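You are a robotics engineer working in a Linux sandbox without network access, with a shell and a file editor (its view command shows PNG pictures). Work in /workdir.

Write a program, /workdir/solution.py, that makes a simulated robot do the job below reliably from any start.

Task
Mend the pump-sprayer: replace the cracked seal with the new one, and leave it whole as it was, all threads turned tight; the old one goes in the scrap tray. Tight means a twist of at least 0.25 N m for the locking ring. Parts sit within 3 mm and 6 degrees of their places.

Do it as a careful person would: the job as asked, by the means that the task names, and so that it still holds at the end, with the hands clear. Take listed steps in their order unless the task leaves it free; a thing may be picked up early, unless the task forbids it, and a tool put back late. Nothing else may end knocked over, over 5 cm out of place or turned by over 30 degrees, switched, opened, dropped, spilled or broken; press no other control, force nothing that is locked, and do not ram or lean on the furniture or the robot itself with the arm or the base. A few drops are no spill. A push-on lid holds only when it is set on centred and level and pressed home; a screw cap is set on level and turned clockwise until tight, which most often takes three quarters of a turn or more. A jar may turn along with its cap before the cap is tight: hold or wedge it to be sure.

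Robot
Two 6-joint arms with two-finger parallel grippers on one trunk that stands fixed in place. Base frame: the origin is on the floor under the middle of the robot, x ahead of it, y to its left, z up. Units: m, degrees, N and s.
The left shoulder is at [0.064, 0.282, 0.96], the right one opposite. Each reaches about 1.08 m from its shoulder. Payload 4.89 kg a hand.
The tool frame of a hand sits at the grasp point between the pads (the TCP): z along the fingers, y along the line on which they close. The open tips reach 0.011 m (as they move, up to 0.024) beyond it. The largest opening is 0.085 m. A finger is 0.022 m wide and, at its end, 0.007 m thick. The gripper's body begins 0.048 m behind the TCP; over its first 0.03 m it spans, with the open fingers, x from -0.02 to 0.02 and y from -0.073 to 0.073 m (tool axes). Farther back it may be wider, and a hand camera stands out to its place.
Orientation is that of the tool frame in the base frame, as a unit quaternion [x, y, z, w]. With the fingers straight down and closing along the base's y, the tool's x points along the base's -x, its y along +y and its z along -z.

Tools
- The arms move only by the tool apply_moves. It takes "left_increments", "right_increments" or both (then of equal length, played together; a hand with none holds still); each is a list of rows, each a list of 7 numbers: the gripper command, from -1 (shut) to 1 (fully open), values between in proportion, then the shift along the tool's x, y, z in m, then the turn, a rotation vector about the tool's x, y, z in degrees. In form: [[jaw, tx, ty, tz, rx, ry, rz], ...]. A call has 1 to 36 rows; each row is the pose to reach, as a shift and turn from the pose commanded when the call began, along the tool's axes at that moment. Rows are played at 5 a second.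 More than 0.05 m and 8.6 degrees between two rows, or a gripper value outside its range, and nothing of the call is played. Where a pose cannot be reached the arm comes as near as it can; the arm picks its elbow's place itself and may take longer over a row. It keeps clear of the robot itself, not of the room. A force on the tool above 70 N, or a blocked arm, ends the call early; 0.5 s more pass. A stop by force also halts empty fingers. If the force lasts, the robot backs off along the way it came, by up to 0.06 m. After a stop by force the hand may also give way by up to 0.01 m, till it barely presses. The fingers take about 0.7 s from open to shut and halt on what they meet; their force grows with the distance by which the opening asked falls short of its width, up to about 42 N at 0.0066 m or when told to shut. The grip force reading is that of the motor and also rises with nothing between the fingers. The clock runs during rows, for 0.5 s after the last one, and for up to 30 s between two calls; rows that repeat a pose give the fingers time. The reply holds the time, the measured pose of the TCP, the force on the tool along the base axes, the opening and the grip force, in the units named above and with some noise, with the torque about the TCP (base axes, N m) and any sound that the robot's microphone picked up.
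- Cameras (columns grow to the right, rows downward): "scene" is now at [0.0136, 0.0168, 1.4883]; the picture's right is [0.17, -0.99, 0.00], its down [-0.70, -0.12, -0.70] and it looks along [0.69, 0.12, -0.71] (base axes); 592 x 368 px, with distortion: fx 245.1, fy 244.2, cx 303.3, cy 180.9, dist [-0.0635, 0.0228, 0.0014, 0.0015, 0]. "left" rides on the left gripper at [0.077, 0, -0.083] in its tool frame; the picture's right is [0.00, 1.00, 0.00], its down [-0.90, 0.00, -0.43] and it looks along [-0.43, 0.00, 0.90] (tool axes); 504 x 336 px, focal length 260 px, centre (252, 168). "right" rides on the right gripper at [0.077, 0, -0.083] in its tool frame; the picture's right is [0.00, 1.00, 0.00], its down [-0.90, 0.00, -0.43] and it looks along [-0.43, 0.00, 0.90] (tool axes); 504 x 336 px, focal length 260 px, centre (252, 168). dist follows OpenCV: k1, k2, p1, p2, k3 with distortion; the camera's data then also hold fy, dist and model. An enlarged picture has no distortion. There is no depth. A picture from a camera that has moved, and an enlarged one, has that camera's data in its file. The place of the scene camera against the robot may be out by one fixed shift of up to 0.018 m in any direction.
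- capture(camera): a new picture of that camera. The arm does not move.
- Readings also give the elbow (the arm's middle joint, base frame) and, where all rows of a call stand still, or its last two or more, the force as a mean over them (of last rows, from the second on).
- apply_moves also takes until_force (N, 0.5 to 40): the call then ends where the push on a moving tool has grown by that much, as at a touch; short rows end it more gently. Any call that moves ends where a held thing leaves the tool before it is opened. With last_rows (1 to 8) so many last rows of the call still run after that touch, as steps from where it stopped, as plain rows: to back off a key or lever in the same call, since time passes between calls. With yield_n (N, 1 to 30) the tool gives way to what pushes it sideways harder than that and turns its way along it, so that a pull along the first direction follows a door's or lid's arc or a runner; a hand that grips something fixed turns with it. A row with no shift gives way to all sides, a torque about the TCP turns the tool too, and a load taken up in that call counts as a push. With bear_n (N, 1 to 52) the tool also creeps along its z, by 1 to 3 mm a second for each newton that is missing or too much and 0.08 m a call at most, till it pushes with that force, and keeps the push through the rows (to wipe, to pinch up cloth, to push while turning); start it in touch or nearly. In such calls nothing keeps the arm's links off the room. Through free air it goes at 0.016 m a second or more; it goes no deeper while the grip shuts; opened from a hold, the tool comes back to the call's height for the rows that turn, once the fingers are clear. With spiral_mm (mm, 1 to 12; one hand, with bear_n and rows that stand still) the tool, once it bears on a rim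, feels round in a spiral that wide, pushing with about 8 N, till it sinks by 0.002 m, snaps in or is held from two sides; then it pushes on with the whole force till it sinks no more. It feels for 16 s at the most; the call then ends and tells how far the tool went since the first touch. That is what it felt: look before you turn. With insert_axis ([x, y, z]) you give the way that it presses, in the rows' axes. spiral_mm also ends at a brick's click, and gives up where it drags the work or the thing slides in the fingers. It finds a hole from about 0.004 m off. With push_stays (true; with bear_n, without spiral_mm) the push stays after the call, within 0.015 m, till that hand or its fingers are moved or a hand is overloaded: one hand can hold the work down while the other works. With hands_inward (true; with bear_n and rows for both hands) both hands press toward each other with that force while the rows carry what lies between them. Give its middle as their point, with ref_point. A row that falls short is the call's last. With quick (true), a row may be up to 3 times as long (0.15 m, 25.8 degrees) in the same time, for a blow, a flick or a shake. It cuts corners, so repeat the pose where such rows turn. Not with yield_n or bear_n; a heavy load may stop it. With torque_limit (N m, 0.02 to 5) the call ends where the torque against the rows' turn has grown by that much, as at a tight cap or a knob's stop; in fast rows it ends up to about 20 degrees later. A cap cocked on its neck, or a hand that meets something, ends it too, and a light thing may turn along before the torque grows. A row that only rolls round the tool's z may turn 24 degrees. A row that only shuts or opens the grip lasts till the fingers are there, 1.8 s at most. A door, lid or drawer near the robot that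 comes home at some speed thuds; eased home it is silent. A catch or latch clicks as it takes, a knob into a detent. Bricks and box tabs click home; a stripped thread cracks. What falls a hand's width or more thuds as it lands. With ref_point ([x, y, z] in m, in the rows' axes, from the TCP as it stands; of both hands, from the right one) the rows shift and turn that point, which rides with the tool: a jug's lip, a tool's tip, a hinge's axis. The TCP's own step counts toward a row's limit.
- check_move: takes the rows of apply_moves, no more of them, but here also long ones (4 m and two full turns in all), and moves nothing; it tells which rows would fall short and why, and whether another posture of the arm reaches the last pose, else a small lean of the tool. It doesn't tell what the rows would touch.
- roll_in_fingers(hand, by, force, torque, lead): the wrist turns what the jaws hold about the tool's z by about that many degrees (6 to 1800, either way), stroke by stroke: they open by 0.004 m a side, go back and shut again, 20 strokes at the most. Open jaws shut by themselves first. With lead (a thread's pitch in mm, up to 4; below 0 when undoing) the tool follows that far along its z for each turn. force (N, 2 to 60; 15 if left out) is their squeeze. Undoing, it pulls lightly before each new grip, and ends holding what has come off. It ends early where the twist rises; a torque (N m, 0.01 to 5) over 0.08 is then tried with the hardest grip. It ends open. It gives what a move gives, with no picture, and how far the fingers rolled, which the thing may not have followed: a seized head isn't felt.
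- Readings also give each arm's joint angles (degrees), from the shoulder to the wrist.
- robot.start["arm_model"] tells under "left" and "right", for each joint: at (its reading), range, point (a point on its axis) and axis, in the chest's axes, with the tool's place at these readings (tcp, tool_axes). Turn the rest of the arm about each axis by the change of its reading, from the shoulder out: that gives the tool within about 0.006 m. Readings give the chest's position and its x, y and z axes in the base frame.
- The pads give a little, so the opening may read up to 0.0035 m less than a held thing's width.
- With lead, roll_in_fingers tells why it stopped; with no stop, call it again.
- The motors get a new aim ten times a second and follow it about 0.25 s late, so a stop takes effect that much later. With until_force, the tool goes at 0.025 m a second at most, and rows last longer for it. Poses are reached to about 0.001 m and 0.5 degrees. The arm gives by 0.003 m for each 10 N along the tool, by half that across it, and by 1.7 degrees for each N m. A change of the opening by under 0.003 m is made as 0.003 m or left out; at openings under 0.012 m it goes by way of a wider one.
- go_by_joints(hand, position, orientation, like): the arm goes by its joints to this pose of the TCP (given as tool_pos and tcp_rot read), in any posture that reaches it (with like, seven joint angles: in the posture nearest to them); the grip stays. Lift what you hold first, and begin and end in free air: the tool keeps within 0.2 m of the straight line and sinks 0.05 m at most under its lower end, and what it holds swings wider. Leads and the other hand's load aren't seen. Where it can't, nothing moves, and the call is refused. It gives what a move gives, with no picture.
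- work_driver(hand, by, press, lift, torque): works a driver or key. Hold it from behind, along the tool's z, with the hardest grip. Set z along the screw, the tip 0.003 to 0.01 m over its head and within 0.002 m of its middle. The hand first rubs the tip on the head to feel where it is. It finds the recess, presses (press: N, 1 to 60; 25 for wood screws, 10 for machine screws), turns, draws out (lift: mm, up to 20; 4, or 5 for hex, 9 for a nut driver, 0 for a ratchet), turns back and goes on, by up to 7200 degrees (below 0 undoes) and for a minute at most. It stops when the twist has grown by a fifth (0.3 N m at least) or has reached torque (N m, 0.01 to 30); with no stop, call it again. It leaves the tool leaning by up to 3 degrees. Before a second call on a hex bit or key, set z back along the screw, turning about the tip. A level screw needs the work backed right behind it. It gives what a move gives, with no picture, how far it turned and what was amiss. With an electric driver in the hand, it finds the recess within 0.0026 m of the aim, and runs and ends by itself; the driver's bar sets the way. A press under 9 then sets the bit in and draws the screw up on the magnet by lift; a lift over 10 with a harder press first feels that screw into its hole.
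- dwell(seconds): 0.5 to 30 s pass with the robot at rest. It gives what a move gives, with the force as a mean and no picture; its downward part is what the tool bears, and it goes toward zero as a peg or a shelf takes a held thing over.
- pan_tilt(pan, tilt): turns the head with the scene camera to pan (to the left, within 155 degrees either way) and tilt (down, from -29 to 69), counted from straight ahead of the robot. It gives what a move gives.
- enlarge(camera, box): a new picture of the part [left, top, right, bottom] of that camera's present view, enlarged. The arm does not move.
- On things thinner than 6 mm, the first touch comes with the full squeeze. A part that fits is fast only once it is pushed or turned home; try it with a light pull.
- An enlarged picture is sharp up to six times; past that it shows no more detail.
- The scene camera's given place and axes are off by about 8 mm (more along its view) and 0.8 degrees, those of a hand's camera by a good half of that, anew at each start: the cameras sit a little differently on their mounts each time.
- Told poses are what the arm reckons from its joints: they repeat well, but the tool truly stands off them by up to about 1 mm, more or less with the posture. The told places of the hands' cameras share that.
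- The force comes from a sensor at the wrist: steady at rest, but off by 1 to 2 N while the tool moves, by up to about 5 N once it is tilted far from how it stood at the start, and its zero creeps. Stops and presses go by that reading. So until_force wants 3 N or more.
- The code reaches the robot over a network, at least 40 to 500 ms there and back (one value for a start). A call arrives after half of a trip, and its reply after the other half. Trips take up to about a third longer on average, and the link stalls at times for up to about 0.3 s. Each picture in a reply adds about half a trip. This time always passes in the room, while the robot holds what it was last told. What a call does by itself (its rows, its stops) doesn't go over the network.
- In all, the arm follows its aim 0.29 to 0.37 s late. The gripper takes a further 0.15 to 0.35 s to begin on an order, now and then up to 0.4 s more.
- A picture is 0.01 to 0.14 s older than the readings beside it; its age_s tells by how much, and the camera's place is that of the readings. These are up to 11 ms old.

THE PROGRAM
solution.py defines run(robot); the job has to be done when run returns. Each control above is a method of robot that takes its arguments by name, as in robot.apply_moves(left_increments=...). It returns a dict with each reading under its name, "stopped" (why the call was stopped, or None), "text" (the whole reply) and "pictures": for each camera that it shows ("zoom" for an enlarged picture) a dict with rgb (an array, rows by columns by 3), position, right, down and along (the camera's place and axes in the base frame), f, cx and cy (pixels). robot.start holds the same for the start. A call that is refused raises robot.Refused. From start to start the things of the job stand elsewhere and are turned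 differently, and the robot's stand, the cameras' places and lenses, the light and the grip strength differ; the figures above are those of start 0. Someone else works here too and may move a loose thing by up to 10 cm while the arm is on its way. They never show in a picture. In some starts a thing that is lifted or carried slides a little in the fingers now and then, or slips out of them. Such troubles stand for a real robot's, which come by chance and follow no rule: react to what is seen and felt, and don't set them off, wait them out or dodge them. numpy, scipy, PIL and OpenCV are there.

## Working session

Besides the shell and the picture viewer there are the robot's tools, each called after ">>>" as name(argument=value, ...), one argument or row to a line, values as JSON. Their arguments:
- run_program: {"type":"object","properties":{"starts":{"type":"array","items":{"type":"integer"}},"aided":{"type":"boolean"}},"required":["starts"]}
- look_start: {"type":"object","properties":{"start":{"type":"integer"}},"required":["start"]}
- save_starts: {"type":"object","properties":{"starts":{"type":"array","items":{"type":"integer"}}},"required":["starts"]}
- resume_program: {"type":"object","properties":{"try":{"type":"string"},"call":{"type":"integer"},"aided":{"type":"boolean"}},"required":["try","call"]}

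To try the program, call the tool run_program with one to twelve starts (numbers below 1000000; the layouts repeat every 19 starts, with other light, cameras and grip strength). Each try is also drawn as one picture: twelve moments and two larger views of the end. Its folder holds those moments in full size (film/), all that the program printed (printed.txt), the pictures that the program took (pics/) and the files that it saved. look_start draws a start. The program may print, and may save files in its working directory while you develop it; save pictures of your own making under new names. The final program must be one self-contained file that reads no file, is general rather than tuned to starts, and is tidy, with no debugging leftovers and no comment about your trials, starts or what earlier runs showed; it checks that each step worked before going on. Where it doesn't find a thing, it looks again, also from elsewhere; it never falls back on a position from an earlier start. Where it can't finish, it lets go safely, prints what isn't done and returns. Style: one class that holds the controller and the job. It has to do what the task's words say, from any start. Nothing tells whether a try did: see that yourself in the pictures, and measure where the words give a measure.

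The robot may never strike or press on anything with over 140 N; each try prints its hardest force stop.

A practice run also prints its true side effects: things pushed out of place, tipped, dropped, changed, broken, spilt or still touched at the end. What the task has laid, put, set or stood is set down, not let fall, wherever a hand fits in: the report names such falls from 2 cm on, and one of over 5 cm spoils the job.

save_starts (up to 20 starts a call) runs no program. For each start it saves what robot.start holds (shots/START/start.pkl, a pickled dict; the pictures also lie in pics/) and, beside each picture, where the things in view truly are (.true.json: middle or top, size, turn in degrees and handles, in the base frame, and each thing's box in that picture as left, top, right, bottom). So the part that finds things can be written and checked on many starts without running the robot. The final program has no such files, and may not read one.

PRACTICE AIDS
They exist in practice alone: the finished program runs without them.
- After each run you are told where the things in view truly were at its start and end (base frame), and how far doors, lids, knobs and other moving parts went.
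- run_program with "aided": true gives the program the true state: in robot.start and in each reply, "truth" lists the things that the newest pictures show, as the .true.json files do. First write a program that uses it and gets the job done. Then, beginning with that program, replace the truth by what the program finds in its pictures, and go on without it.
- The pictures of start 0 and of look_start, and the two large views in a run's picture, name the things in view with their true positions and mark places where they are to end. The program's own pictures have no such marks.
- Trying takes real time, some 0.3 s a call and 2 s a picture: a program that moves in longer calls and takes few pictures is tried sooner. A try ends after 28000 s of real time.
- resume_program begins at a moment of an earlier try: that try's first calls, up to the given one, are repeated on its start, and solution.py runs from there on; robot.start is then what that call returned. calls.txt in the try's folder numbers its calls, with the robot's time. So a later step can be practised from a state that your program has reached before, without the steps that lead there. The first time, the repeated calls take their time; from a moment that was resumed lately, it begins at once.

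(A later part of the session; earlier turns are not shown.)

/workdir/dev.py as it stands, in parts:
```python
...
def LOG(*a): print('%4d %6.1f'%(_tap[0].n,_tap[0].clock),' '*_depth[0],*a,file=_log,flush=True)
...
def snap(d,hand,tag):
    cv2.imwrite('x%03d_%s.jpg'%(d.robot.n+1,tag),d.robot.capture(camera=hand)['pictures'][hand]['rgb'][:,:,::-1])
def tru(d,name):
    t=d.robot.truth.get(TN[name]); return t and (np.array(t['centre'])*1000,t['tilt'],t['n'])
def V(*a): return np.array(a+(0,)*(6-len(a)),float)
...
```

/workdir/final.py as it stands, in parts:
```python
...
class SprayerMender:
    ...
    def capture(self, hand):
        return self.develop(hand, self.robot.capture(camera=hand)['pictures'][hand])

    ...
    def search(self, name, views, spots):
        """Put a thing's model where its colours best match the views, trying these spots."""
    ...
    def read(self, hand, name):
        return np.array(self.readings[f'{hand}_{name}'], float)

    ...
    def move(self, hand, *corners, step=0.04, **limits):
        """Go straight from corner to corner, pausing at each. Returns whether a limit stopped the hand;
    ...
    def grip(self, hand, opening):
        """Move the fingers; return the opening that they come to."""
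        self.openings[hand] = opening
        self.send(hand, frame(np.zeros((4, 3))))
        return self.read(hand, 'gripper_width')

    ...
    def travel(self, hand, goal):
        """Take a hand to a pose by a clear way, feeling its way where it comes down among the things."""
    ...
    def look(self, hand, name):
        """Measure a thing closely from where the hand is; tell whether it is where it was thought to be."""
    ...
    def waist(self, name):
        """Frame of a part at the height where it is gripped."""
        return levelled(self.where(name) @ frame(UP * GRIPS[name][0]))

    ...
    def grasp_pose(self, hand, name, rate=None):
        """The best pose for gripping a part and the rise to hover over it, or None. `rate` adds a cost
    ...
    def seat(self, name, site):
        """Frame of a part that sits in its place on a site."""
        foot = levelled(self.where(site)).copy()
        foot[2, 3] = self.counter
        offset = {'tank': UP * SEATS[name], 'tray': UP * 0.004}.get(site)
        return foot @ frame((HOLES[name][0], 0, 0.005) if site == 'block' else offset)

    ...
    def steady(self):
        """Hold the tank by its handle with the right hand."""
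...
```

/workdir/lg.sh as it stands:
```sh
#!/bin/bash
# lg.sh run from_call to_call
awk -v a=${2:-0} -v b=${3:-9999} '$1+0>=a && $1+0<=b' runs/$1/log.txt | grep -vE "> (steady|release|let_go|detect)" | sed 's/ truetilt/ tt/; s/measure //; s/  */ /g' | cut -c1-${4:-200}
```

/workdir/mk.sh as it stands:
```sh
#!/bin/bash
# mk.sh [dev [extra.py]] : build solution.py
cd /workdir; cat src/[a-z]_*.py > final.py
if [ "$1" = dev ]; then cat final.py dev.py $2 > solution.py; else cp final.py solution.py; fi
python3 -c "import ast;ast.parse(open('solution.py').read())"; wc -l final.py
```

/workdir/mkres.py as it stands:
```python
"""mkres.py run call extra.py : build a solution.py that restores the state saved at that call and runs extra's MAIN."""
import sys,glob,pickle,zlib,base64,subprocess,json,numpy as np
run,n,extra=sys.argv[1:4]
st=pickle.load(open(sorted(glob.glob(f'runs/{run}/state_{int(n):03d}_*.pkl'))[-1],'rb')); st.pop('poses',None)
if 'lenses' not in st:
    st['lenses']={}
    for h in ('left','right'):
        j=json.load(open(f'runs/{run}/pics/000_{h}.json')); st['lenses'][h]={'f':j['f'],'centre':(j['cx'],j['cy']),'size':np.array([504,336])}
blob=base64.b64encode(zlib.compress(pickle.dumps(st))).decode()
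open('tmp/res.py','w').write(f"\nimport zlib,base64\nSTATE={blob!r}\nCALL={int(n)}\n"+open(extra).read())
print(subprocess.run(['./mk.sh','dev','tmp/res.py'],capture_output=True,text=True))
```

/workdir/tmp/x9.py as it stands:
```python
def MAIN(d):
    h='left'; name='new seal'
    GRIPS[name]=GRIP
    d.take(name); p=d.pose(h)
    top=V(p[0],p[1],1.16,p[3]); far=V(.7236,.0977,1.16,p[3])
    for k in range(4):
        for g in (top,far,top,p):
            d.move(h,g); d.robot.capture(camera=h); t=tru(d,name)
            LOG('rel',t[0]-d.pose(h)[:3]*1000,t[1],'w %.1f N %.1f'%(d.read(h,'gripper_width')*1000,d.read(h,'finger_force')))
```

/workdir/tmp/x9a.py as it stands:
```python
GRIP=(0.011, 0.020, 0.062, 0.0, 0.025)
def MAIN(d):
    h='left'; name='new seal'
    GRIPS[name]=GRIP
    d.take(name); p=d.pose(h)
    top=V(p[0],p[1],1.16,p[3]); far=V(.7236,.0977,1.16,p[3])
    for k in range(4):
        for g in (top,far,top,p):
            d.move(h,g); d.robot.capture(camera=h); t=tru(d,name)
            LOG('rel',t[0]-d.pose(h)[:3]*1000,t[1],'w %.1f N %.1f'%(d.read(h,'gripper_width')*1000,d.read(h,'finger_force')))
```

>>> resume_program(
  try="037_start240",
  call=160,
  aided=true,
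)

```text
start 240: the program ran to its end; ended at 520 s after 38 calls; force stops 0; side effects: none; picture: runs/039_start240/film.png
truly, at the start (base frame, m): pump sprayer tank middle [0.776, -0.062, 0.985], turned -97.0 degrees; new seal middle [0.648, -0.076, 0.917], turned 110.0 degrees; pump barrel middle [0.777, -0.059, 1.036], turned -96.0 degrees; pump plunger middle [0.777, -0.059, 1.069], turned -97.0 degrees; locking ring middle [0.777, -0.059, 1.061], turned -97.0 degrees; scrap top [0.524, 0.033, 0.914], turned -48.0 degrees; parts block middle [0.568, 0.257, 0.935], turned -45.0 degrees; scrap tray middle [0.524, 0.033, 0.922], turned -48.0 degrees
truly, at the end (base frame, m): pump sprayer tank middle [0.7, 0.09, 0.985], turned -81.0 degrees; new seal middle [0.82, -0.073, 0.931], turned 13.0 degrees; pump barrel middle [0.589, 0.277, 0.967], turned -46.0 degrees; pump plunger middle [0.548, 0.237, 0.964], turned -76.0 degrees; locking ring middle [0.579, 0.14, 0.925], turned -105.0 degrees; cracked seal middle [0.525, 0.034, 0.921], turned -93.0 degrees; scrap top [0.524, 0.033, 0.914], turned -48.0 degrees; leaflet middle [0.828, 0.266, 1.043], turned -44.0 degrees; parts block middle [0.568, 0.257, 0.935], turned -45.0 degrees; scrap tray middle [0.524, 0.033, 0.922], turned -48.0 degrees
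truly, parts that move: sink unit cupboard door turns from 0 (shut) to 94 (open) degrees: 0 at the start, 0 to 0 on the way, 0 at the end
Traceback (most recent call last):
  File "solution.py", line 1548, in run
    try: MAIN(d)
         ~~~~^^^
  File "solution.py", line 1564, in MAIN
    d.move(h,g); d.robot.capture(camera=h); t=tru(d,name)
    ~~~~~~^^^^^
  File "solution.py", line 1511, in move
    r=super().move(hand,*c,**k)
  File "solution.py", line 762, in move
    raise RuntimeError(f'the {hand} hand was stopped: {stopped}')
RuntimeError: the left hand was stopped: stopped in row 17 (left hand): the held thing left the tool; the commanded pose is now the measured one
```

```bash
cd /workdir; ./lg.sh 039_start240 100 900 170 | grep -E "rel |grip|FAIL|!!|Error"; (echo "GRIP=(0.011, 0.020, 0.062, 0.0, 0.025)"; cat tmp/x9.py) > tmp/x9a.py; python3 mkres.py 037_start240 160 tmp/x9a.py
```

```text
 169 455.5 grip left 0.028 -> 0.0303 N 9.2 F [-1.5 0. 2.5]
 171 458.3 new seal on left: ok e0.98 c1.00 at [646.5 -74.9 938.9] lean 1.4 moved [-1.4 0.7 1.6] err [-0.4 0.2 -0.1] tt 0 rel [ 2.1 0.2 30.3] w 30.0 N 8.9
 173 462.9 rel [ -1.3 -0.2 -23.4] 0 w 30.0 N 9.1
 175 467.3 rel [ -1.8 -0.6 -24. ] 0 w 30.0 N 9.3
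 177 471.8 rel [ -1.6 0. -24. ] 0 w 30.0 N 9.4
 179 476.2 rel [ -1.4 0.4 -23.3] 0 w 30.0 N 9.3
 181 480.7 rel [ -1.2 0.3 -23. ] 0 w 30.0 N 8.5
 183 485.2 rel [ -1. -0.1 -23.4] 0 w 30.0 N 9.2
 185 489.6 rel [ -1.1 0. -23.6] 0 w 30.0 N 8.7
 187 494.1 rel [ -1.8 -0.1 -23.2] 0 w 30.0 N 9.4
 189 498.6 rel [ -1.2 0.2 -23.7] 0 w 30.0 N 9.3
 191 503.0 rel [ -0.8 0.5 -23.7] 0 w 30.0 N 9.7
 193 507.5 rel [ -1.7 0. -23.5] 0 w 30.0 N 8.6
 195 512.0 rel [ -1.3 -0.1 -23.3] 0 w 30.0 N 8.8
 197 516.4 rel [ -1.4 -0.2 -26.7] 1 w 30.0 N 9.1
 198 520.4 !! apply_moves ['heard: thud', 'stopped in row 17 (left hand): the held thing left the tool; the commanded pose is now the measured one']
CompletedProcess(args=['./mk.sh', 'dev', 'tmp/res.py'], returncode=0, stdout='1466 final.py\n', stderr='')
```

>>> resume_program(
  try="037_start240",
  call=160,
  aided=true,
)

```text
start 240: the program ran to its end; ended at 531 s after 43 calls; force stops 0; side effects: ps seal is still touched; picture: runs/040_start240/film.png
truly, at the start (base frame, m): pump sprayer tank middle [0.776, -0.062, 0.985], turned -97.0 degrees; new seal middle [0.648, -0.076, 0.917], turned 110.0 degrees; pump barrel middle [0.777, -0.059, 1.036], turned -96.0 degrees; pump plunger middle [0.777, -0.059, 1.069], turned -97.0 degrees; locking ring middle [0.777, -0.059, 1.061], turned -97.0 degrees; scrap top [0.524, 0.033, 0.914], turned -48.0 degrees; parts block middle [0.568, 0.257, 0.935], turned -45.0 degrees; scrap tray middle [0.524, 0.033, 0.922], turned -48.0 degrees
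truly, at the end (base frame, m): pump sprayer tank middle [0.7, 0.09, 0.985], turned -81.0 degrees; new seal middle [0.649, -0.074, 0.954], turned 114.0 degrees; locking ring middle [0.579, 0.14, 0.925], turned -105.0 degrees; cracked seal middle [0.525, 0.034, 0.921], turned -93.0 degrees; scrap top [0.524, 0.033, 0.914], turned -48.0 degrees; scrap tray middle [0.524, 0.033, 0.922], turned -48.0 degrees; leaflet middle [0.828, 0.266, 1.043], turned -44.0 degrees
truly, parts that move: sink unit cupboard door turns from 0 (shut) to 94 (open) degrees: 0 at the start, 0 to 0 on the way, 0 at the end
```

```bash
cd /workdir; ./lg.sh 040_start240 100 900 170 | grep -E "rel |grip|FAIL|!!|Error"
```

```text
 169 456.4 grip left 0.0 -> 0.0249 N 25.7 F [-1.2 -0.4 3.1]
 171 459.1 new seal on left: ok e0.97 c1.00 at [647.3 -74.9 938.3] lean 0.9 moved [-0.9 0.6 0.9] err [ 0.4 0.2 -0.7] tt 0 rel [ 0.8 0.3 32.1] w 24.9 N 25.6
 173 463.7 rel [ -0.3 0.4 -16.8] 1 w 24.9 N 25.1
 175 468.2 rel [ -0.3 0.1 -17.4] 1 w 24.9 N 25.0
 177 472.6 rel [ -0.2 -0.2 -17.1] 1 w 24.3 N 25.3
 179 477.1 rel [ -0.1 0.4 -16.5] 1 w 24.3 N 25.2
 181 481.6 rel [ -0.5 0.4 -17.1] 0 w 24.3 N 24.9
 183 486.0 rel [ -0.9 0.3 -17.1] 0 w 24.3 N 24.9
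 185 490.5 rel [ -0.6 -0.2 -16.6] 1 w 24.3 N 25.1
 187 494.9 rel [ -0.3 0.5 -17.5] 0 w 24.3 N 24.9
 189 499.4 rel [ -0.4 0.4 -16.7] 0 w 24.3 N 24.6
 191 503.9 rel [ -1. 0.1 -16.5] 0 w 24.3 N 24.5
 193 508.3 rel [ -0.7 0.8 -16.7] 1 w 24.3 N 24.6
 195 512.8 rel [ -0.3 0.3 -16.7] 0 w 24.3 N 24.9
 197 517.2 rel [ -0.2 0.5 -16.5] 0 w 24.3 N 25.0
 199 521.7 rel [ 0. 0.3 -17. ] 0 w 24.3 N 24.9
 201 526.2 rel [ -0.1 0. -17.4] 0 w 24.3 N 25.3
 203 530.6 rel [ -0.4 0.3 -16.8] 0 w 24.3 N 25.1
```

```bash
cd /workdir; python3 - <<'EOF'
import re,glob,numpy as np
def nums(t): return np.array(re.findall(r'-?\d+\.?\d*',t),float)
n=0
for f in sorted(glob.glob('runs/0[23]*_start*/log.txt')):
    if not re.search(r'0(2[0-9]|31|34|37)_',f): continue
    prev=None
    for l in open(f):
        if '> grasp' in l: prev=None
        if 'left the tool' in l and '!!' in l: print(f[5:-8],l[:150].strip())
        m=re.search(r'measure (.*?) on (left|right): (\w+).*at \[(.*?)\].*err \[(.*?)\] truetilt (\d+) rel \[(.*?)\]',l)
        if not m: continue
        name=m[1]; true_rel=nums(m[7])[2]+nums(m[5])[2]; n+=1
        exp={'plunger':96,'barrel':114,'ring':24,'old seal':30,'new seal':30}[name]
        if abs(true_rel-exp)>2.6 or int(m[6])>2: print(f[5:-8],l.split()[0],name,m[3],'true rel z %.1f exp %d tilt %s'%(true_rel,exp,m[6]))
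print(n)
EOF
```

```text
021_start2 100 ring ok true rel z 26.6 exp 24 tilt 0
021_start2 133 old seal ok true rel z 32.8 exp 30 tilt 0
021_start2 137  388.9       !! apply_moves ['stopped in row 7 (left hand): the held thing left the tool; the commanded pose is now the measured one']
021_start4 114 barrel ok true rel z 116.8 exp 114 tilt 0
021_start4 131 old seal ok true rel z 32.8 exp 30 tilt 0
021_start5 150  378.1       !! apply_moves ['stopped in row 11 (left hand): the held thing left the tool; the commanded pose is now the measured one']
021_start5 153 old seal ok true rel z 26.3 exp 30 tilt 0
021_start6 148 ring ok true rel z 25.9 exp 24 tilt 6
021_start6 170 barrel ok true rel z 114.8 exp 114 tilt 5
021_start6 193 old seal ok true rel z 24.1 exp 30 tilt 33
021_start6 200 old seal ok true rel z 24.6 exp 30 tilt 28
023_start3 177  424.9     !! apply_moves ['stopped in row 4 (left hand): the held thing left the tool; the commanded pose is now the measured one']
027_start1 151 old seal ok true rel z 29.5 exp 30 tilt 17
027_start1 194 barrel ok true rel z 117.5 exp 114 tilt 0
027_start1 197 barrel ok true rel z 121.4 exp 114 tilt 1
027_start10 125 barrel ok true rel z 117.1 exp 114 tilt 0
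029_start7 71  213.8     !! apply_moves ['stopped in row 6 (left hand): the held thing left the tool; the commanded pose is now the measured one']
031_start202 144  454.7       !! apply_moves ['heard: thud', 'stopped in row 11 (left hand): the held thing left the tool; the commanded pose is now the measured
031_start205 126 barrel ok true rel z 120.3 exp 114 tilt 1
031_start205 144  445.3       !! apply_moves ['heard: thud', 'stopped in row 10 (left hand): the held thing left the tool; the commanded pose is now the measured
031_start206 106 barrel ok true rel z 116.8 exp 114 tilt 0
031_start206 112 barrel ok true rel z 116.6 exp 114 tilt 0
034_start204 107 ring ok true rel z 28.0 exp 24 tilt 0
034_start204 110 ring ok true rel z 27.9 exp 24 tilt 1
034_start205 65 plunger ok true rel z 100.0 exp 96 tilt 1
034_start224 142 barrel ok true rel z 116.6 exp 114 tilt 0
037_start228 153 old seal ok true rel z 32.9 exp 30 tilt 4
037_start228 160 old seal ok true rel z 32.7 exp 30 tilt 4
037_start236 306  760.7       !! apply_moves ['stopped in row 7 (left hand): the held thing left the tool; the commanded pose is now the measured one']
037_start240 129 barrel ok true rel z 117.3 exp 114 tilt 0
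037_start240 133 barrel ok true rel z 121.7 exp 114 tilt 0
037_start240 171  464.5       !! apply_moves ['heard: thud', 'stopped in row 27 (left hand): the held thing left the tool; the commanded pose is now the measured
474
```

```bash
cd /workdir; ls runs/037_start240/*.pkl | tr '\n' ' '; cat > tmp/x10.py <<'EOF'
def MAIN(d):
    h='left'; name='old seal'
    d.steady(); d.openings[h]=.062
    pose,rise=d.grasp_pose(h,name); d.travel(h,pose+rise); d.look(h,name)
    d.grip(h,0)
    c=d.waist(name)[:3,3]; az=pose[3]
    p=V(c[0],c[1],d.seat(name,'tank')[2,3]-.002+.024,az)
    d.move(h,p+V(0,0,.02)); snap(d,h,'above'); d.look(h,name); c=d.waist(name)[:3,3]; p[:2]=c[:2]; d.move(h,p+V(0,0,.02))
    d.move(h,p,step=.003,until_force=5); snap(d,h,'in')
    for w in (.012,):
        d.grip(h,w); snap(d,h,'open'); LOG(tru(d,name))
    def rel(tag):
        d.robot.capture(camera=h); t=tru(d,name)
        LOG('rel',tag,t[0]-d.pose(h)[:3]*1000,t[1],'w %.1f N %.1f'%(d.read(h,'gripper_width')*1000,d.read(h,'finger_force')))
    rel('in'); d.move(h,p+V(0,0,.03),step=.004,until_force=10); rel('up'); snap(d,h,'up')
    for w in (.016,.020):
        d.grip(h,w); rel(w); snap(d,h,'open')
    top=p+V(0,0,.09); far=top+V(-.15,-.05,0)
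    for k in range(4):
        for g in (top,far,top,p+V(0,0,.03)):
            d.move(h,g); rel(k)
    d.grip(h,.012); rel('12'); d.move(h,p,step=.003,until_force=5); d.grip(h,0); rel('shut'); d.move(h,p+V(0,0,.03),step=.004); rel('out')
EOF
n=$(grep -m1 "transfer old seal" runs/037_start240/log.txt | awk '{print $1}'); echo $n; python3 mkres.py 037_start240 $n tmp/x10.py
```

```text
runs/037_start240/state_033_make_room.pkl runs/037_start240/state_047_transfer.pkl runs/037_start240/state_071_transfer.pkl runs/037_start240/state_115_transfer.pkl runs/037_start240/state_138_transfer.pkl runs/037_start240/state_160_transfer.pkl 138
CompletedProcess(args=['./mk.sh', 'dev', 'tmp/res.py'], returncode=0, stdout='1466 final.py\n', stderr='')
```

```bash
cd /workdir && ls && ls runs | tail -20 && cat tmp/x10.py
```

```text
dev.py
e1.py
e10.py
e2.py
e3.py
e4.py
e5.py
e6.py
e7.py
e8.py
e9.py
ed.py
final.py
lg.sh
lib.py
mk.sh
mkres.py
mock.py
pics
rect.py
runs
rv.py
sheet.py
shots
solution.py
src
start0
sv.py
t_cal.py
t_cal2.py
t_carve.py
t_col.py
t_crop.py
t_dbg.py
t_dim.py
t_fit.py
t_map.py
tmp
truths.py
vt.py
034_start209
034_start221
034_start222
034_start224
034_start227
035_start209
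036_start209
037_start228
037_start229
037_start230
037_start232
037_start236
037_start237
037_start238
037_start239
037_start240
037_start243
038_start240
039_start240
040_start240
def MAIN(d):
    h='left'; name='old seal'
    d.steady(); d.openings[h]=.062
    pose,rise=d.grasp_pose(h,name); d.travel(h,pose+rise); d.look(h,name)
    d.grip(h,0)
    c=d.waist(name)[:3,3]; az=pose[3]
    p=V(c[0],c[1],d.seat(name,'tank')[2,3]-.002+.024,az)
    d.move(h,p+V(0,0,.02)); snap(d,h,'above'); d.look(h,name); c=d.waist(name)[:3,3]; p[:2]=c[:2]; d.move(h,p+V(0,0,.02))
    d.move(h,p,step=.003,until_force=5); snap(d,h,'in')
    for w in (.012,):
        d.grip(h,w); snap(d,h,'open'); LOG(tru(d,name))
    def rel(tag):
        d.robot.capture(camera=h); t=tru(d,name)
        LOG('rel',tag,t[0]-d.pose(h)[:3]*1000,t[1],'w %.1f N %.1f'%(d.read(h,'gripper_width')*1000,d.read(h,'finger_force')))
    rel('in'); d.move(h,p+V(0,0,.03),step=.004,until_force=10); rel('up'); snap(d,h,'up')
    for w in (.016,.020):
        d.grip(h,w); rel(w); snap(d,h,'open')
    top=p+V(0,0,.09); far=top+V(-.15,-.05,0)
    for k in range(4):
        for g in (top,far,top,p+V(0,0,.03)):
            d.move(h,g); rel(k)
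    d.grip(h,.012); rel('12'); d.move(h,p,step=.003,until_force=5); d.grip(h,0); rel('shut'); d.move(h,p+V(0,0,.03),step=.004); rel('out')
```

>>> resume_program(
  try="037_start240",
  call=138,
  aided=true,
)

```text
start 240: the program ran to its end; ended at 445 s after 62 calls; force stops 0; side effects: ps tank is still touched; picture: runs/041_start240/film.png
truly, at the start (base frame, m): pump sprayer tank middle [0.776, -0.062, 0.985], turned -97.0 degrees; new seal middle [0.648, -0.076, 0.917], turned 110.0 degrees; pump barrel middle [0.777, -0.059, 1.036], turned -96.0 degrees; pump plunger middle [0.777, -0.059, 1.069], turned -97.0 degrees; locking ring middle [0.777, -0.059, 1.061], turned -97.0 degrees; scrap top [0.524, 0.033, 0.914], turned -48.0 degrees; parts block middle [0.568, 0.257, 0.935], turned -45.0 degrees; scrap tray middle [0.524, 0.033, 0.922], turned -48.0 degrees
truly, at the end (base frame, m): pump sprayer tank middle [0.7, 0.09, 0.985], turned -80.0 degrees; new seal middle [0.648, -0.076, 0.917], turned 110.0 degrees; pump barrel middle [0.589, 0.277, 0.967], turned -46.0 degrees; pump plunger middle [0.548, 0.237, 0.964], turned -76.0 degrees; locking ring middle [0.579, 0.14, 0.925], turned -105.0 degrees; cracked seal middle [0.701, 0.093, 1.065], turned -71.0 degrees; scrap top [0.524, 0.033, 0.914], turned -48.0 degrees; scrap tray middle [0.524, 0.033, 0.922], turned -48.0 degrees; leaflet middle [0.828, 0.266, 1.043], turned -44.0 degrees; parts block middle [0.568, 0.257, 0.935], turned -45.0 degrees
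```

```bash
cd /workdir && ./lg.sh 041_start240 100 900 170 | tail -70; ls runs/041_start240 | head -40
```

```text
 139 382.7 travel left [ 699.7 94. 1128.6 203.8 0. 0. ]
 141 388.3 guarded left free short [ 0.5 -0. -0.1] z 1128.5 F [-0.8 0.7 0.2]
 142 388.3 tank on None: ok e0.67 c0.87 at [698.8 94.2 910.2] lean 0.0 moved [-0.5 0.4 0.6] err [-0.6 0.8 0.2] tt 0 yawerr -0.2 p0.74 
 142 388.3 old seal on tank: ok e0.80 c0.88 at [ 699.5 94.9 1053.3] lean 0.2 moved [ 0.3 0.5 -0.8] err [ 0.5 0.9 -0.7] tt 0 rel [ -0.6 0.8 143.1] 
 143 391.6 grip left 0 -> 0.0 N 20.1 F [-0.7 0.7 0.2]
 146 392.9 tank on None: ok e0.69 c0.88 at [699.2 93.9 911.3] lean 0.0 moved [ 0.4 -0.4 1.2] err [-0.2 0.4 1.3] tt 0 yawerr -0.2 p0.77 
 146 392.9 old seal on tank: FAIL e0.93 c0.00 at [ 699.9 94.5 1054.5] lean 0.2 moved [0. 0. 0.] err [0.9 0.5 0.5] tt 0 rel [ -0.6 0.8 143.1] 
 148 397.0 guarded left stop short [ 0.2 -0.3 6.1] z 1081.8 F [-1.2 0.5 0.9]
 150 400.5 grip left 0.012 -> 0.0093 N 0.1 F [-1.2 0.2 3.4]
 151 400.5 (array([ 699., 94., 1061.]), 1, 151)
 152 400.5 rel in [ -0.8 -0.3 -22.2] 1 w 9.3 N 0.1
 153 403.1 guarded left free short [ 0.5 -0.2 -1.2] z 1104.5 F [-0.8 0.8 -0.4]
 154 403.1 rel up [ -0.4 0.7 -22.5] 2 w 10.8 N 0.1
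 156 405.2 grip left 0.016 -> 0.0171 N 0.0 F [-0.7 0.5 -0.4]
 157 405.2 rel 0.016 [ 0.6 1.7 -23.5] 3 w 17.1 N 0.0
 159 407.0 grip left 0.02 -> 0.0204 N 0.2 F [-0.7 0.5 -0.6]
 160 407.0 rel 0.02 [ 1.6 -1.3 -39.5] 11 w 20.4 N 0.2
 163 408.8 rel 0 [ 2.4 -2.4 -100.8] 11 w 20.4 N 0.1
 165 410.8 rel 0 [ 151.6 49.1 -100.3] 11 w 20.4 N 0.1
 167 412.9 rel 0 [ 1.3 -1.8 -101. ] 11 w 20.4 N 0.0
 169 414.6 rel 0 [ 1. -1.6 -40.5] 11 w 20.4 N 0.1
 171 416.2 rel 1 [ 1.2 -0.8 -101.1] 11 w 20.4 N 0.1
 173 418.3 rel 1 [ 151.1 48. -100.7] 11 w 20.4 N 0.2
 175 420.3 rel 1 [ 1.4 -1.9 -99.7] 11 w 20.4 N 0.0
 177 422.0 rel 1 [ 0.7 -0.7 -41. ] 11 w 20.4 N 0.1
 179 423.7 rel 2 [ 1.7 -1.5 -101.1] 11 w 20.4 N 0.0
 181 425.7 rel 2 [ 150.2 48.4 -100.4] 11 w 20.4 N 0.1
 183 427.8 rel 2 [ 1.5 -2. -100.3] 11 w 20.4 N 0.2
 185 429.4 rel 2 [ 1.2 -1.6 -40.9] 11 w 20.4 N 0.0
 187 431.1 rel 3 [ 1. -1.3 -100.8] 11 w 20.4 N 0.0
 189 433.2 rel 3 [ 151. 48.3 -100.8] 11 w 20.4 N 0.1
 191 435.2 rel 3 [ 1.1 -1.8 -100.3] 11 w 20.4 N 0.0
 193 436.9 rel 3 [ 1.5 -1.7 -41. ] 11 w 20.4 N 0.1
 194 438.8 grip left 0.012 -> 0.0123 N 0.1 F [-1. 0.1 0.4]
 195 438.8 rel 12 [ 1.4 -1.7 -41. ] 11 w 12.3 N 0.1
 196 440.7 guarded left stop short [-0.4 -0.2 20.9] z 1096.6 F [-0.4 0.4 1.8]
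 197 442.7 grip left 0 -> 0.0 N 19.7 F [-0.8 -0.2 0. ]
 198 442.7 rel shut [ 1.5 -1.2 -30.4] 10 w 0.0 N 19.7
 200 444.5 rel out [ 0.5 -2.3 -40.8] 10 w 0.0 N 19.5
 200 444.5 END cpu 2 mem 131
calls.txt
film
film.png
log.txt
m142_oldseal.jpg
m142_tank.jpg
m146_oldseal_FAIL.jpg
m146_tank.jpg
pics
printed.txt
solution.py
x145_above.jpg
x149_in.jpg
x151_open.jpg
x155_up.jpg
x158_open.jpg
x161_open.jpg
```

```bash
cd /workdir && cat src/a_head.py && cat src/e_motion.py
```

```text
"""Mend a pump-sprayer: swap its cracked seal for the new one and put it together again.

The right hand moves the sprayer to where both arms can work and steadies it by its handle, the
left hand takes it apart and puts it together. Every thing is found by its colour in the hand
cameras and measured by fitting its edges just before it is touched.

A frame is a 4 x 4 matrix. A hand's pose is (x, y, z, azimuth, tilt, roll): the fingers point down
with the camera's side toward the azimuth, then lean about the closing line and across it.
"""
import itertools

import cv2
import numpy as np
from scipy import ndimage
from scipy.optimize import least_squares
from scipy.spatial import cKDTree
from scipy.spatial.transform import Rotation

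UP = np.array([0.0, 0.0, 1.0])
HANDS = ('left', 'right')
OTHER = {'left': 'right', 'right': 'left'}
POSE_UNITS = np.array([1000, 1000, 1000, 1, 1, 1])   # turns a pose into mm and degrees

# Least and greatest hue, saturation and value, after white balance.
COLOURS = {
    'yellow': ((40, 0.5, 0.12), (70, 1, 9)),
    'green': ((105, 0.35, 0.06), (165, 1, 9)),
    'blue': ((200, 0.48, 0.08), (240, 1, 9)),
    'red': ((-12, 0.45, 0.10), (13, 1, 9)),
    'orange': ((12, 0.65, 0.25), (34, 1, 9)),
    'tan': ((21, 0.31, 0.13), (39, 0.9, 9)),
    'white': ((-60, 0, 0.22), (300, 0.26, 9)),
    'grey': ((-60, 0, 0.07), (300, 0.2, 0.9)),
}

# Half sections of the turned parts: colour and (radius, height) corners in mm, anticlockwise.
SEAL = [(14.5, 0), (16.5, 0), (17.5, 2), (17.5, 6), (22.5, 6), (22.5, 14), (14.5, 14)]
SECTIONS = {
    'tank': [('white', [(0, 0), (52, 0), (55, 4), (55, 101), (53, 109), (48, 117), (38, 126),
                        (23.5, 132), (23.5, 150), (18, 150), (18, 130), (0, 130)])],
    'old seal': [('tan', SEAL)],
    'new seal': [('blue', SEAL)],
    'barrel': [('grey', [(0, 0), (11, 0), (13.4, 8), (13.4, 84), (21.5, 84), (21.5, 88), (13.4, 88),
                         (13.4, 104), (10, 104), (10, 30), (0, 30)])],
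    'ring': [('green', [(24.5, 0), (28.5, 0), (28.5, 26), (27.7, 30), (14.5, 30), (14.5, 26),
                        (24.5, 26)])],
    'plunger': [('yellow', [(0, 0), (6.5, 0), (9.6, 5), (9.6, 10), (0, 10)]),
                ('white', [(0, 10), (5, 10), (5, 54), (0, 54)]),
                ('yellow', [(0, 54), (6.5, 54), (9.6, 59), (9.6, 68), (13.3, 68), (13.3, 72), (11, 80),
                            (17, 81), (21, 84), (21, 94), (17.5, 98), (0, 98)])],
}
# The tank's handle, nozzle and trigger: colour, radius and the (x, height) of both ends in mm.
TUBES = [('green', 9, (104, 32), (104, 92)), ('green', 9, (60, 104), (94, 104)),
         ('green', 9, (60, 20), (94, 20)), ('green', 6, (-58, 109), (-86, 118)),
         ('yellow', 7, (-92, 120), (-106, 125)), ('orange', 5, (69, 117), (84, 117))]
BOXES = {'block': ('tan', (0.110, 0.048, 0.050)), 'tray': ('red', (0.100, 0.085, 0.025))}
# The block's holes: place along its length and radius.
HOLES = {'plunger': (-0.028, 0.01125), 'barrel': (0.028, 0.015)}
# Height of each part's lower end over the tank's foot when the sprayer is whole.
SEATS = {'old seal': 0.144, 'new seal': 0.144, 'barrel': 0.074, 'ring': 0.136, 'plunger': 0.110}
# Where a part is gripped: height on it, how far beyond the TCP that lies, the opening to come
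# with, the opening to squeeze with, and its width there.
GRIPS = {
    'plunger': (0.089, 0.007, 0.062, 0.0, 0.042),
    'ring': (0.015, 0.009, 0.076, 0.0, 0.056),
    'barrel': (0.096, 0.018, 0.046, 0.0, 0.027),
    'old seal': (0.011, 0.019, 0.062, 0.028, 0.030),
    'new seal': (0.011, 0.019, 0.062, 0.028, 0.030),
    'tank': (0.155, 0.016, 0.078, 0.0, 0.056),
}
HANDLE_GRIP = (0.104, 0.0, 0.078, 0.0, 55.0, 0.0)   # hand pose in the tank's frame
# How far off a thing may be when it is measured closely: three shifts in m, three turns in degrees.
CLOSE_UP = {'tank': (0.003, 0.003, 0.001, 0, 0, 0), 'block': (0.003, 0.003, 0.001, 0, 0, 2),
            'tray': (0.003, 0.003, 0.001, 0, 0, 2)}
KNOB = 0.202          # height of the plunger's knob on the whole sprayer, m
PITCH = 0.004         # of the ring's thread, m a turn
THREAD = 0.008        # its length, m
TIGHT = 0.45          # twist that the ring is tightened to, N m
CARRY = 0.022         # how high the sprayer is carried, m

ARM_BASES = {'left': np.array([0.06, 0.42, 0.96]), 'right': np.array([0.06, -0.42, 0.96])}
REACH = 0.80          # from an arm's base to its first wrist joint, m
CELL = 0.0025         # of the map of the counter, m
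EDGE_STEP = 0.2       # in the search across an edge, mm


def heading(azimuth):
    """Level unit vector toward an azimuth in degrees."""
    return np.array([np.cos(np.radians(azimuth)), np.sin(np.radians(azimuth)), 0.0])


def bearing(vector):
    """Azimuth of a vector in degrees."""
    return np.degrees(np.arctan2(vector[..., 1], vector[..., 0]))


def wrap(angle):
    return (angle + 180) % 360 - 180


def frame(position, turn=(0, 0, 0)):
    """Frames from positions and rotation vectors in degrees."""
    position = np.asarray(position, float)
    result = np.zeros(position.shape[:-1] + (4, 4))
    result[..., :3, :3] = Rotation.from_rotvec(turn, degrees=True).as_matrix()
    result[..., :3, 3] = position
    result[..., 3, 3] = 1
    return result


def tool_frame(pose):
    """Frames of the tool at hand poses."""
    pose = np.asarray(pose, float)
    result = frame(pose[..., :3])
    turns = Rotation.from_euler('ZYX', pose[..., 3:].reshape(-1, 3) + (0, 0, 180), degrees=True)
    result[..., :3, :3] = turns.as_matrix().reshape(pose.shape[:-1] + (3, 3))
    return result


def levelled(where):
    """A frame set upright, if it leans by no more than a measurement may be out."""
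    return frame(where[:3, 3], UP * bearing(where[:3, 0])) if where[2, 2] > np.cos(np.radians(2.5)) else where


def apply(frames, points):
    """Carry points out of one frame, or out of each of several."""
    return points @ np.swapaxes(frames[..., :3, :3], -1, -2) + frames[..., None, :3, 3]


def circle(radius, height, count):
    angle = (np.arange(count) + 0.5) * 2 * np.pi / count
    return np.column_stack([radius * np.cos(angle), radius * np.sin(angle), np.full(count, height)])


def line(start, end, spacing):
    count = int(np.linalg.norm(np.subtract(end, start)) / spacing) + 2
    return np.linspace(start, end, count)


class SprayerMender:
    """Drives the robot, keeps a model of what is on the counter, and does the job."""

    def __init__(self, robot):
        self.robot = robot
        self.readings = robot.start
        self.openings = {hand: self.read(hand, 'gripper_width') for hand in HANDS}
        self.mounts = {hand: np.eye(4) for hand in HANDS}     # true camera in the told camera's frame
        pictures = robot.start['pictures'].items()
        self.gains = {camera: self.white_balance(picture) for camera, picture in pictures}
        self.lenses = {camera: {'f': picture['f'], 'centre': (picture['cx'], picture['cy']),
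                                'size': np.array(picture['rgb'].shape[1::-1])} for camera, picture in pictures}
        self.brackets = {}                                    # told camera in the tool's frame
        self.shapes = {name: self.turned_shape(name) for name in SECTIONS}
        self.shapes.update({name: self.box_shape(name) for name in BOXES})
        self.places = {}                                      # thing: (what it rides on, frame on that)
        self.steadying = False
        self.counter = 0.0                                    # height of the counter
        x, y = np.meshgrid(np.arange(0.1, 1.2, CELL), np.arange(-0.7, 0.7, CELL), indexing='ij')
        self.cells = np.dstack([x, y, np.zeros_like(x)])
        self.room = np.zeros_like(x)                          # distance of each cell from the counter's end
        self.fixtures = np.zeros((0, 3))                      # points on whatever stands beyond it

    # ------------------------------------------------------------------ the arms

    def read(self, hand, name):
        return np.array(self.readings[f'{hand}_{name}'], float)

    def pose(self, hand):
        """A hand's measured pose."""
        tool = frame(self.read(hand, 'tool_pos'))
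        tool[:3, :3] = Rotation.from_quat(self.read(hand, 'tcp_rot')).as_matrix()
        return self.as_pose(hand, tool)

    def held(self, hand):
        """The things that a hand carries."""
        return self.group(hand)[1:]

    def gripping(self, hand):
        """Whether the fingers bear on something."""
        return self.read(hand, 'gripper_width') > 0.012 and self.read(hand, 'finger_force') > 0.7

    @staticmethod
    def fingertip(opening):
        """How far the fingertips reach beyond the TCP."""
        return np.interp(opening, (0, 0.03, 0.04, 0.057, 0.07, 0.085), (0.024, 0.023, 0.0218, 0.0197, 0.0165, 0.011))

    @staticmethod
    def wrist(hand, tools):
        """For tool frames: the three wrist joints, the azimuth at the middle of the last joint's
        range, and that joint's angle."""
        base, offset = ARM_BASES[hand], -0.134 if hand == 'left' else 0.134
        fingers = tools[..., :3, 2]
        third = tools[..., :3, 3] - 0.242 * fingers
        spread = np.maximum(np.linalg.norm((third - base)[..., :2], axis=-1), 0.15)
        plane = np.radians(bearing(third - base)) - np.arcsin(offset / spread)
        normal = np.stack([-np.sin(plane), np.cos(plane), np.zeros_like(plane)], -1)
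        link = np.cross(fingers, normal)
        link /= np.linalg.norm(link, axis=-1, keepdims=True)
        second = third - 0.0997 * link
        twist = np.degrees(np.arctan2((tools[..., :3, 1] * link).sum(-1), -(tools[..., :3, 0] * link).sum(-1)))
        return np.stack([second - offset * normal, second, third], -2), np.degrees(plane) + 180, twist

    def as_pose(self, hand, tools):
        """Hand poses of tool frames, with the azimuth in the range that the wrist can turn through."""
        azimuth, tilt, roll = np.moveaxis(Rotation.from_matrix(tools[..., :3, :3]).as_euler('ZYX', degrees=True), -1, 0)
        middle = self.wrist(hand, tools)[1]
        return np.concatenate([tools[..., :3, 3], np.stack([middle + wrap(azimuth - middle), tilt, wrap(roll - 180)], -1)], -1)

    def reachable(self, hand, poses, spare=0.0):
        joints, middle, twist = self.wrist(hand, tool_frame(poses))
        reach = np.linalg.norm(joints[..., 0, :] - ARM_BASES[hand], axis=-1)
        return ((reach < REACH - spare) & (reach > 0.28) & (joints[..., 2, 0] > 0.2)
                & (np.abs(poses[..., 3] - middle) < 165) & (np.abs(twist) < 165))

    def balls(self, hand, poses, opening):
        """Centres and radii of balls that fill a hand and its wrist at these poses."""
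        tip, half = self.fingertip(opening), opening / 2
        finger = [(x, half + 0.005, tip - back, 0.006) for x in (-0.006, 0.006) for back in (0.006, 0.017)]
        finger += [(0, half + 0.009, tip - 0.031, 0.012), (0, half + 0.015, tip - 0.047, 0.016),
                   (0, 0.6 * half + 0.029, -0.055, 0.019), (0, 0.04, -0.085, 0.025)]
        body = [(0, 0, -0.09, 0.042), (0, 0, -0.13, 0.042), (0, 0, -0.17, 0.045), (0, 0, -0.21, 0.05),
                (0.085, 0, -0.093, 0.034), (0.055, 0, -0.125, 0.028)]
        balls = np.vstack([finger, np.multiply(finger, (1, -1, 1, 1)), body])
        tools = tool_frame(poses)
        centres = np.concatenate([apply(tools, balls[:, :3]), self.wrist(hand, tools)[0]], -2)
        return centres, np.r_[balls[:, 3], 0.06, 0.06, 0.06]

    def gauge(self, hand, opening, ignore=(), load=True):
        """A function that tells, for poses of a hand, how far each of its balls stays from the counter,
        the things and the other hand. With `load`, what the hand carries counts as part of it."""
        things = [name for name in self.places if name not in self.held(hand) and name not in ignore]
        cloud = cKDTree(np.vstack([self.skin(things)[0], self.fixtures, -UP]))
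        other = OTHER[hand]
        other_centres, other_radii = self.balls(other, self.pose(other), self.read(other, 'gripper_width'))
        cargo = apply(np.linalg.inv(self.where(hand)), self.skin(self.held(hand) if load else [])[0])
        cargo = cargo[::len(cargo) // 150 + 1]

        def gaps(poses):
            centres, radii = self.balls(hand, poses, opening)
            centres = np.concatenate([centres, apply(tool_frame(poses), cargo)], -2)
            apart = np.linalg.norm(centres[..., None, :] - other_centres, axis=-1) - other_radii - 0.015
            nearest = np.minimum(cloud.query(centres, distance_upper_bound=0.12)[0], apart.min(-1))
            return np.minimum(nearest, centres[..., 2] - self.counter) - np.r_[radii, np.zeros(len(cargo))]
        return gaps

    @staticmethod
    def legs(corners, step, turn):
        """Poses along straight legs, at most `step` m and `turn` degrees apart; one list for each leg."""
        counts = [max(np.linalg.norm((b - a)[:3]) / step, np.linalg.norm((b - a)[3:]) / turn)
                  for a, b in zip(corners, corners[1:])]
        return [np.linspace(a, b, int(count) + 2)[1:] for a, b, count in zip(corners, corners[1:], counts)]

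    def send(self, hand, shifts, **limits):
        """Play frames, given from the hand's present one, as rows; return why it stopped, if it did."""
        turns = Rotation.from_matrix(shifts[:, :3, :3]).as_rotvec(degrees=True)
        jaw = np.full(len(shifts), np.clip(self.openings[hand] / 0.0425 - 1, -1, 1))
        rows = np.column_stack([jaw, shifts[:, :3, 3], turns]).tolist()
        self.readings = self.robot.apply_moves(**{f'{hand}_increments': rows}, **limits)
        return self.readings['stopped']

    def move(self, hand, *corners, step=0.04, **limits):
        """Go straight from corner to corner, pausing at each. Returns whether a limit stopped the hand;
        any other stop, or falling short, is an error."""
        start = self.pose(hand)
        soft = any(name.endswith('seal') for name in self.held(hand))     # rubber is held lightly
        legs = self.legs([start, *corners], *((min(step, 0.012), 4) if soft else (step, 7.5)))
        poses = np.vstack([start] + [np.vstack([leg, leg[-1:], leg[-1:]]) for leg in legs])
        while len(poses) > 1:
            tools = tool_frame(poses[:37])
            stopped = self.send(hand, np.linalg.inv(tools[0]) @ tools[1:], **limits)
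            if not stopped:
                poses = poses[36:]
            elif limits and 'asked' in stopped:
                return True
            elif 'left the tool' in stopped and self.held(hand) and self.gripping(hand):
                reached = np.abs((poses[:37] - self.pose(hand)) * POSE_UNITS).sum(1).argmin()
                poses = np.vstack([self.pose(hand), poses[reached:]])
            else:
                raise RuntimeError(f'the {hand} hand was stopped: {stopped}')
        if np.linalg.norm((self.pose(hand) - corners[-1])[:3]) > 0.006:
            raise RuntimeError(f'the {hand} hand fell short of its aim')
        return False

    def grip(self, hand, opening):
        """Move the fingers; return the opening that they come to."""
        self.openings[hand] = opening
        self.send(hand, frame(np.zeros((4, 3))))
        return self.read(hand, 'gripper_width')

    def route(self, hand, goal):
        """Corners of a clear way to a pose, over the things where it can be; None if there is none."""
        start = self.pose(hand)
        gaps = self.gauge(hand, max(self.openings[hand], self.read(hand, 'gripper_width')))
        needed = np.minimum(0.012, gaps(np.array([start, goal])).min(0) - 0.002)
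        low = max(start[2], goal[2])
        heights = [max(low, self.counter + 0.25), low, low + 0.05, low + 0.1]
        ways = [[]] if np.linalg.norm((goal - start)[:2]) < 0.03 else []
        ways += [[np.r_[end[:2], height, end[3:]] for end in (start, goal)] for height in heights]
        random = np.random.default_rng(0)
        for size in np.linspace(0.03, 0.2, 150):
            middle = (start + goal) / 2 + random.normal(size=6) * (size, size, 0, 40, 0, 0)
            middle[2] = low + random.uniform(0, 0.12)
            ways.append([np.r_[start[:2], start[2] + random.uniform(0, 1) * (middle[2] - start[2]), start[3:]], middle,
                         np.r_[goal[:2], goal[2] + random.uniform(0, 1) * (middle[2] - goal[2]), goal[3:]]])
        for way in ways:
            poses = np.vstack(self.legs([start, *way, goal], 0.012, 7))
            if self.reachable(hand, poses[1:], -0.004).all() and (gaps(poses) >= needed).all():
                return way + [goal]
        return None

    def travel(self, hand, goal):
        """Take a hand to a pose by a clear way, feeling its way where it comes down among the things."""
        corners = self.route(hand, goal)
        if corners is None:
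            raise RuntimeError(f'there is no clear way for the {hand} hand')
        way = [after for before, after in zip([self.pose(hand)] + corners, corners)
               if np.abs((after - before) * POSE_UNITS).max() > 2][:-1]
        above = ([self.pose(hand)] + way)[-1]
        lowest = self.skin(self.held(hand))[0][:, 2].min(initial=self.pose(hand)[2] - 0.024)
        if above[2] < goal[2] + 0.01 or lowest + goal[2] - self.pose(hand)[2] > self.counter + 0.21:
            self.move(hand, *way, goal)
            return
        if way:
            self.move(hand, *way)
        if self.move(hand, goal, until_force=10):
            self.move(hand, above)
            raise RuntimeError(f'something is in the way of the {hand} hand')

    def park(self, hand):
        """Take a hand out of the way, high over its own side."""
        goal = np.array([0.36, ARM_BASES[hand][1], 1.3, 180, 0, 0])
        if np.abs((self.pose(hand) - goal) * POSE_UNITS).max() > 3:
            self.travel(hand, goal)

    def choose(self, hand, tools, opening, retreat, ignore=(), penalty=0.0):
        """Of these tool frames, the pose with the most room, there and all along a retreat; None if
        the hand fits nowhere."""
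        poses = self.as_pose(hand, tools)
        stages = poses[:, None] + np.linspace(0, 1, 5)[:, None] * np.r_[retreat, 0, 0, 0]
        gaps = self.gauge(hand, opening, ignore, load=False)(stages.reshape(-1, 6)).reshape(len(poses), -1)
        fits = self.reachable(hand, stages.reshape(-1, 6), 0.003).reshape(len(poses), -1).all(1) & (gaps.min(1) > 0.001)
        cost = (1000 * (np.maximum(0.025 - gaps, 0) ** 2).sum(1) + penalty
                + np.abs(poses[:, 3] - self.pose(hand)[3]) / 400)
        return poses[np.argmin(np.where(fits, cost, np.inf))] if fits.any() else None
```

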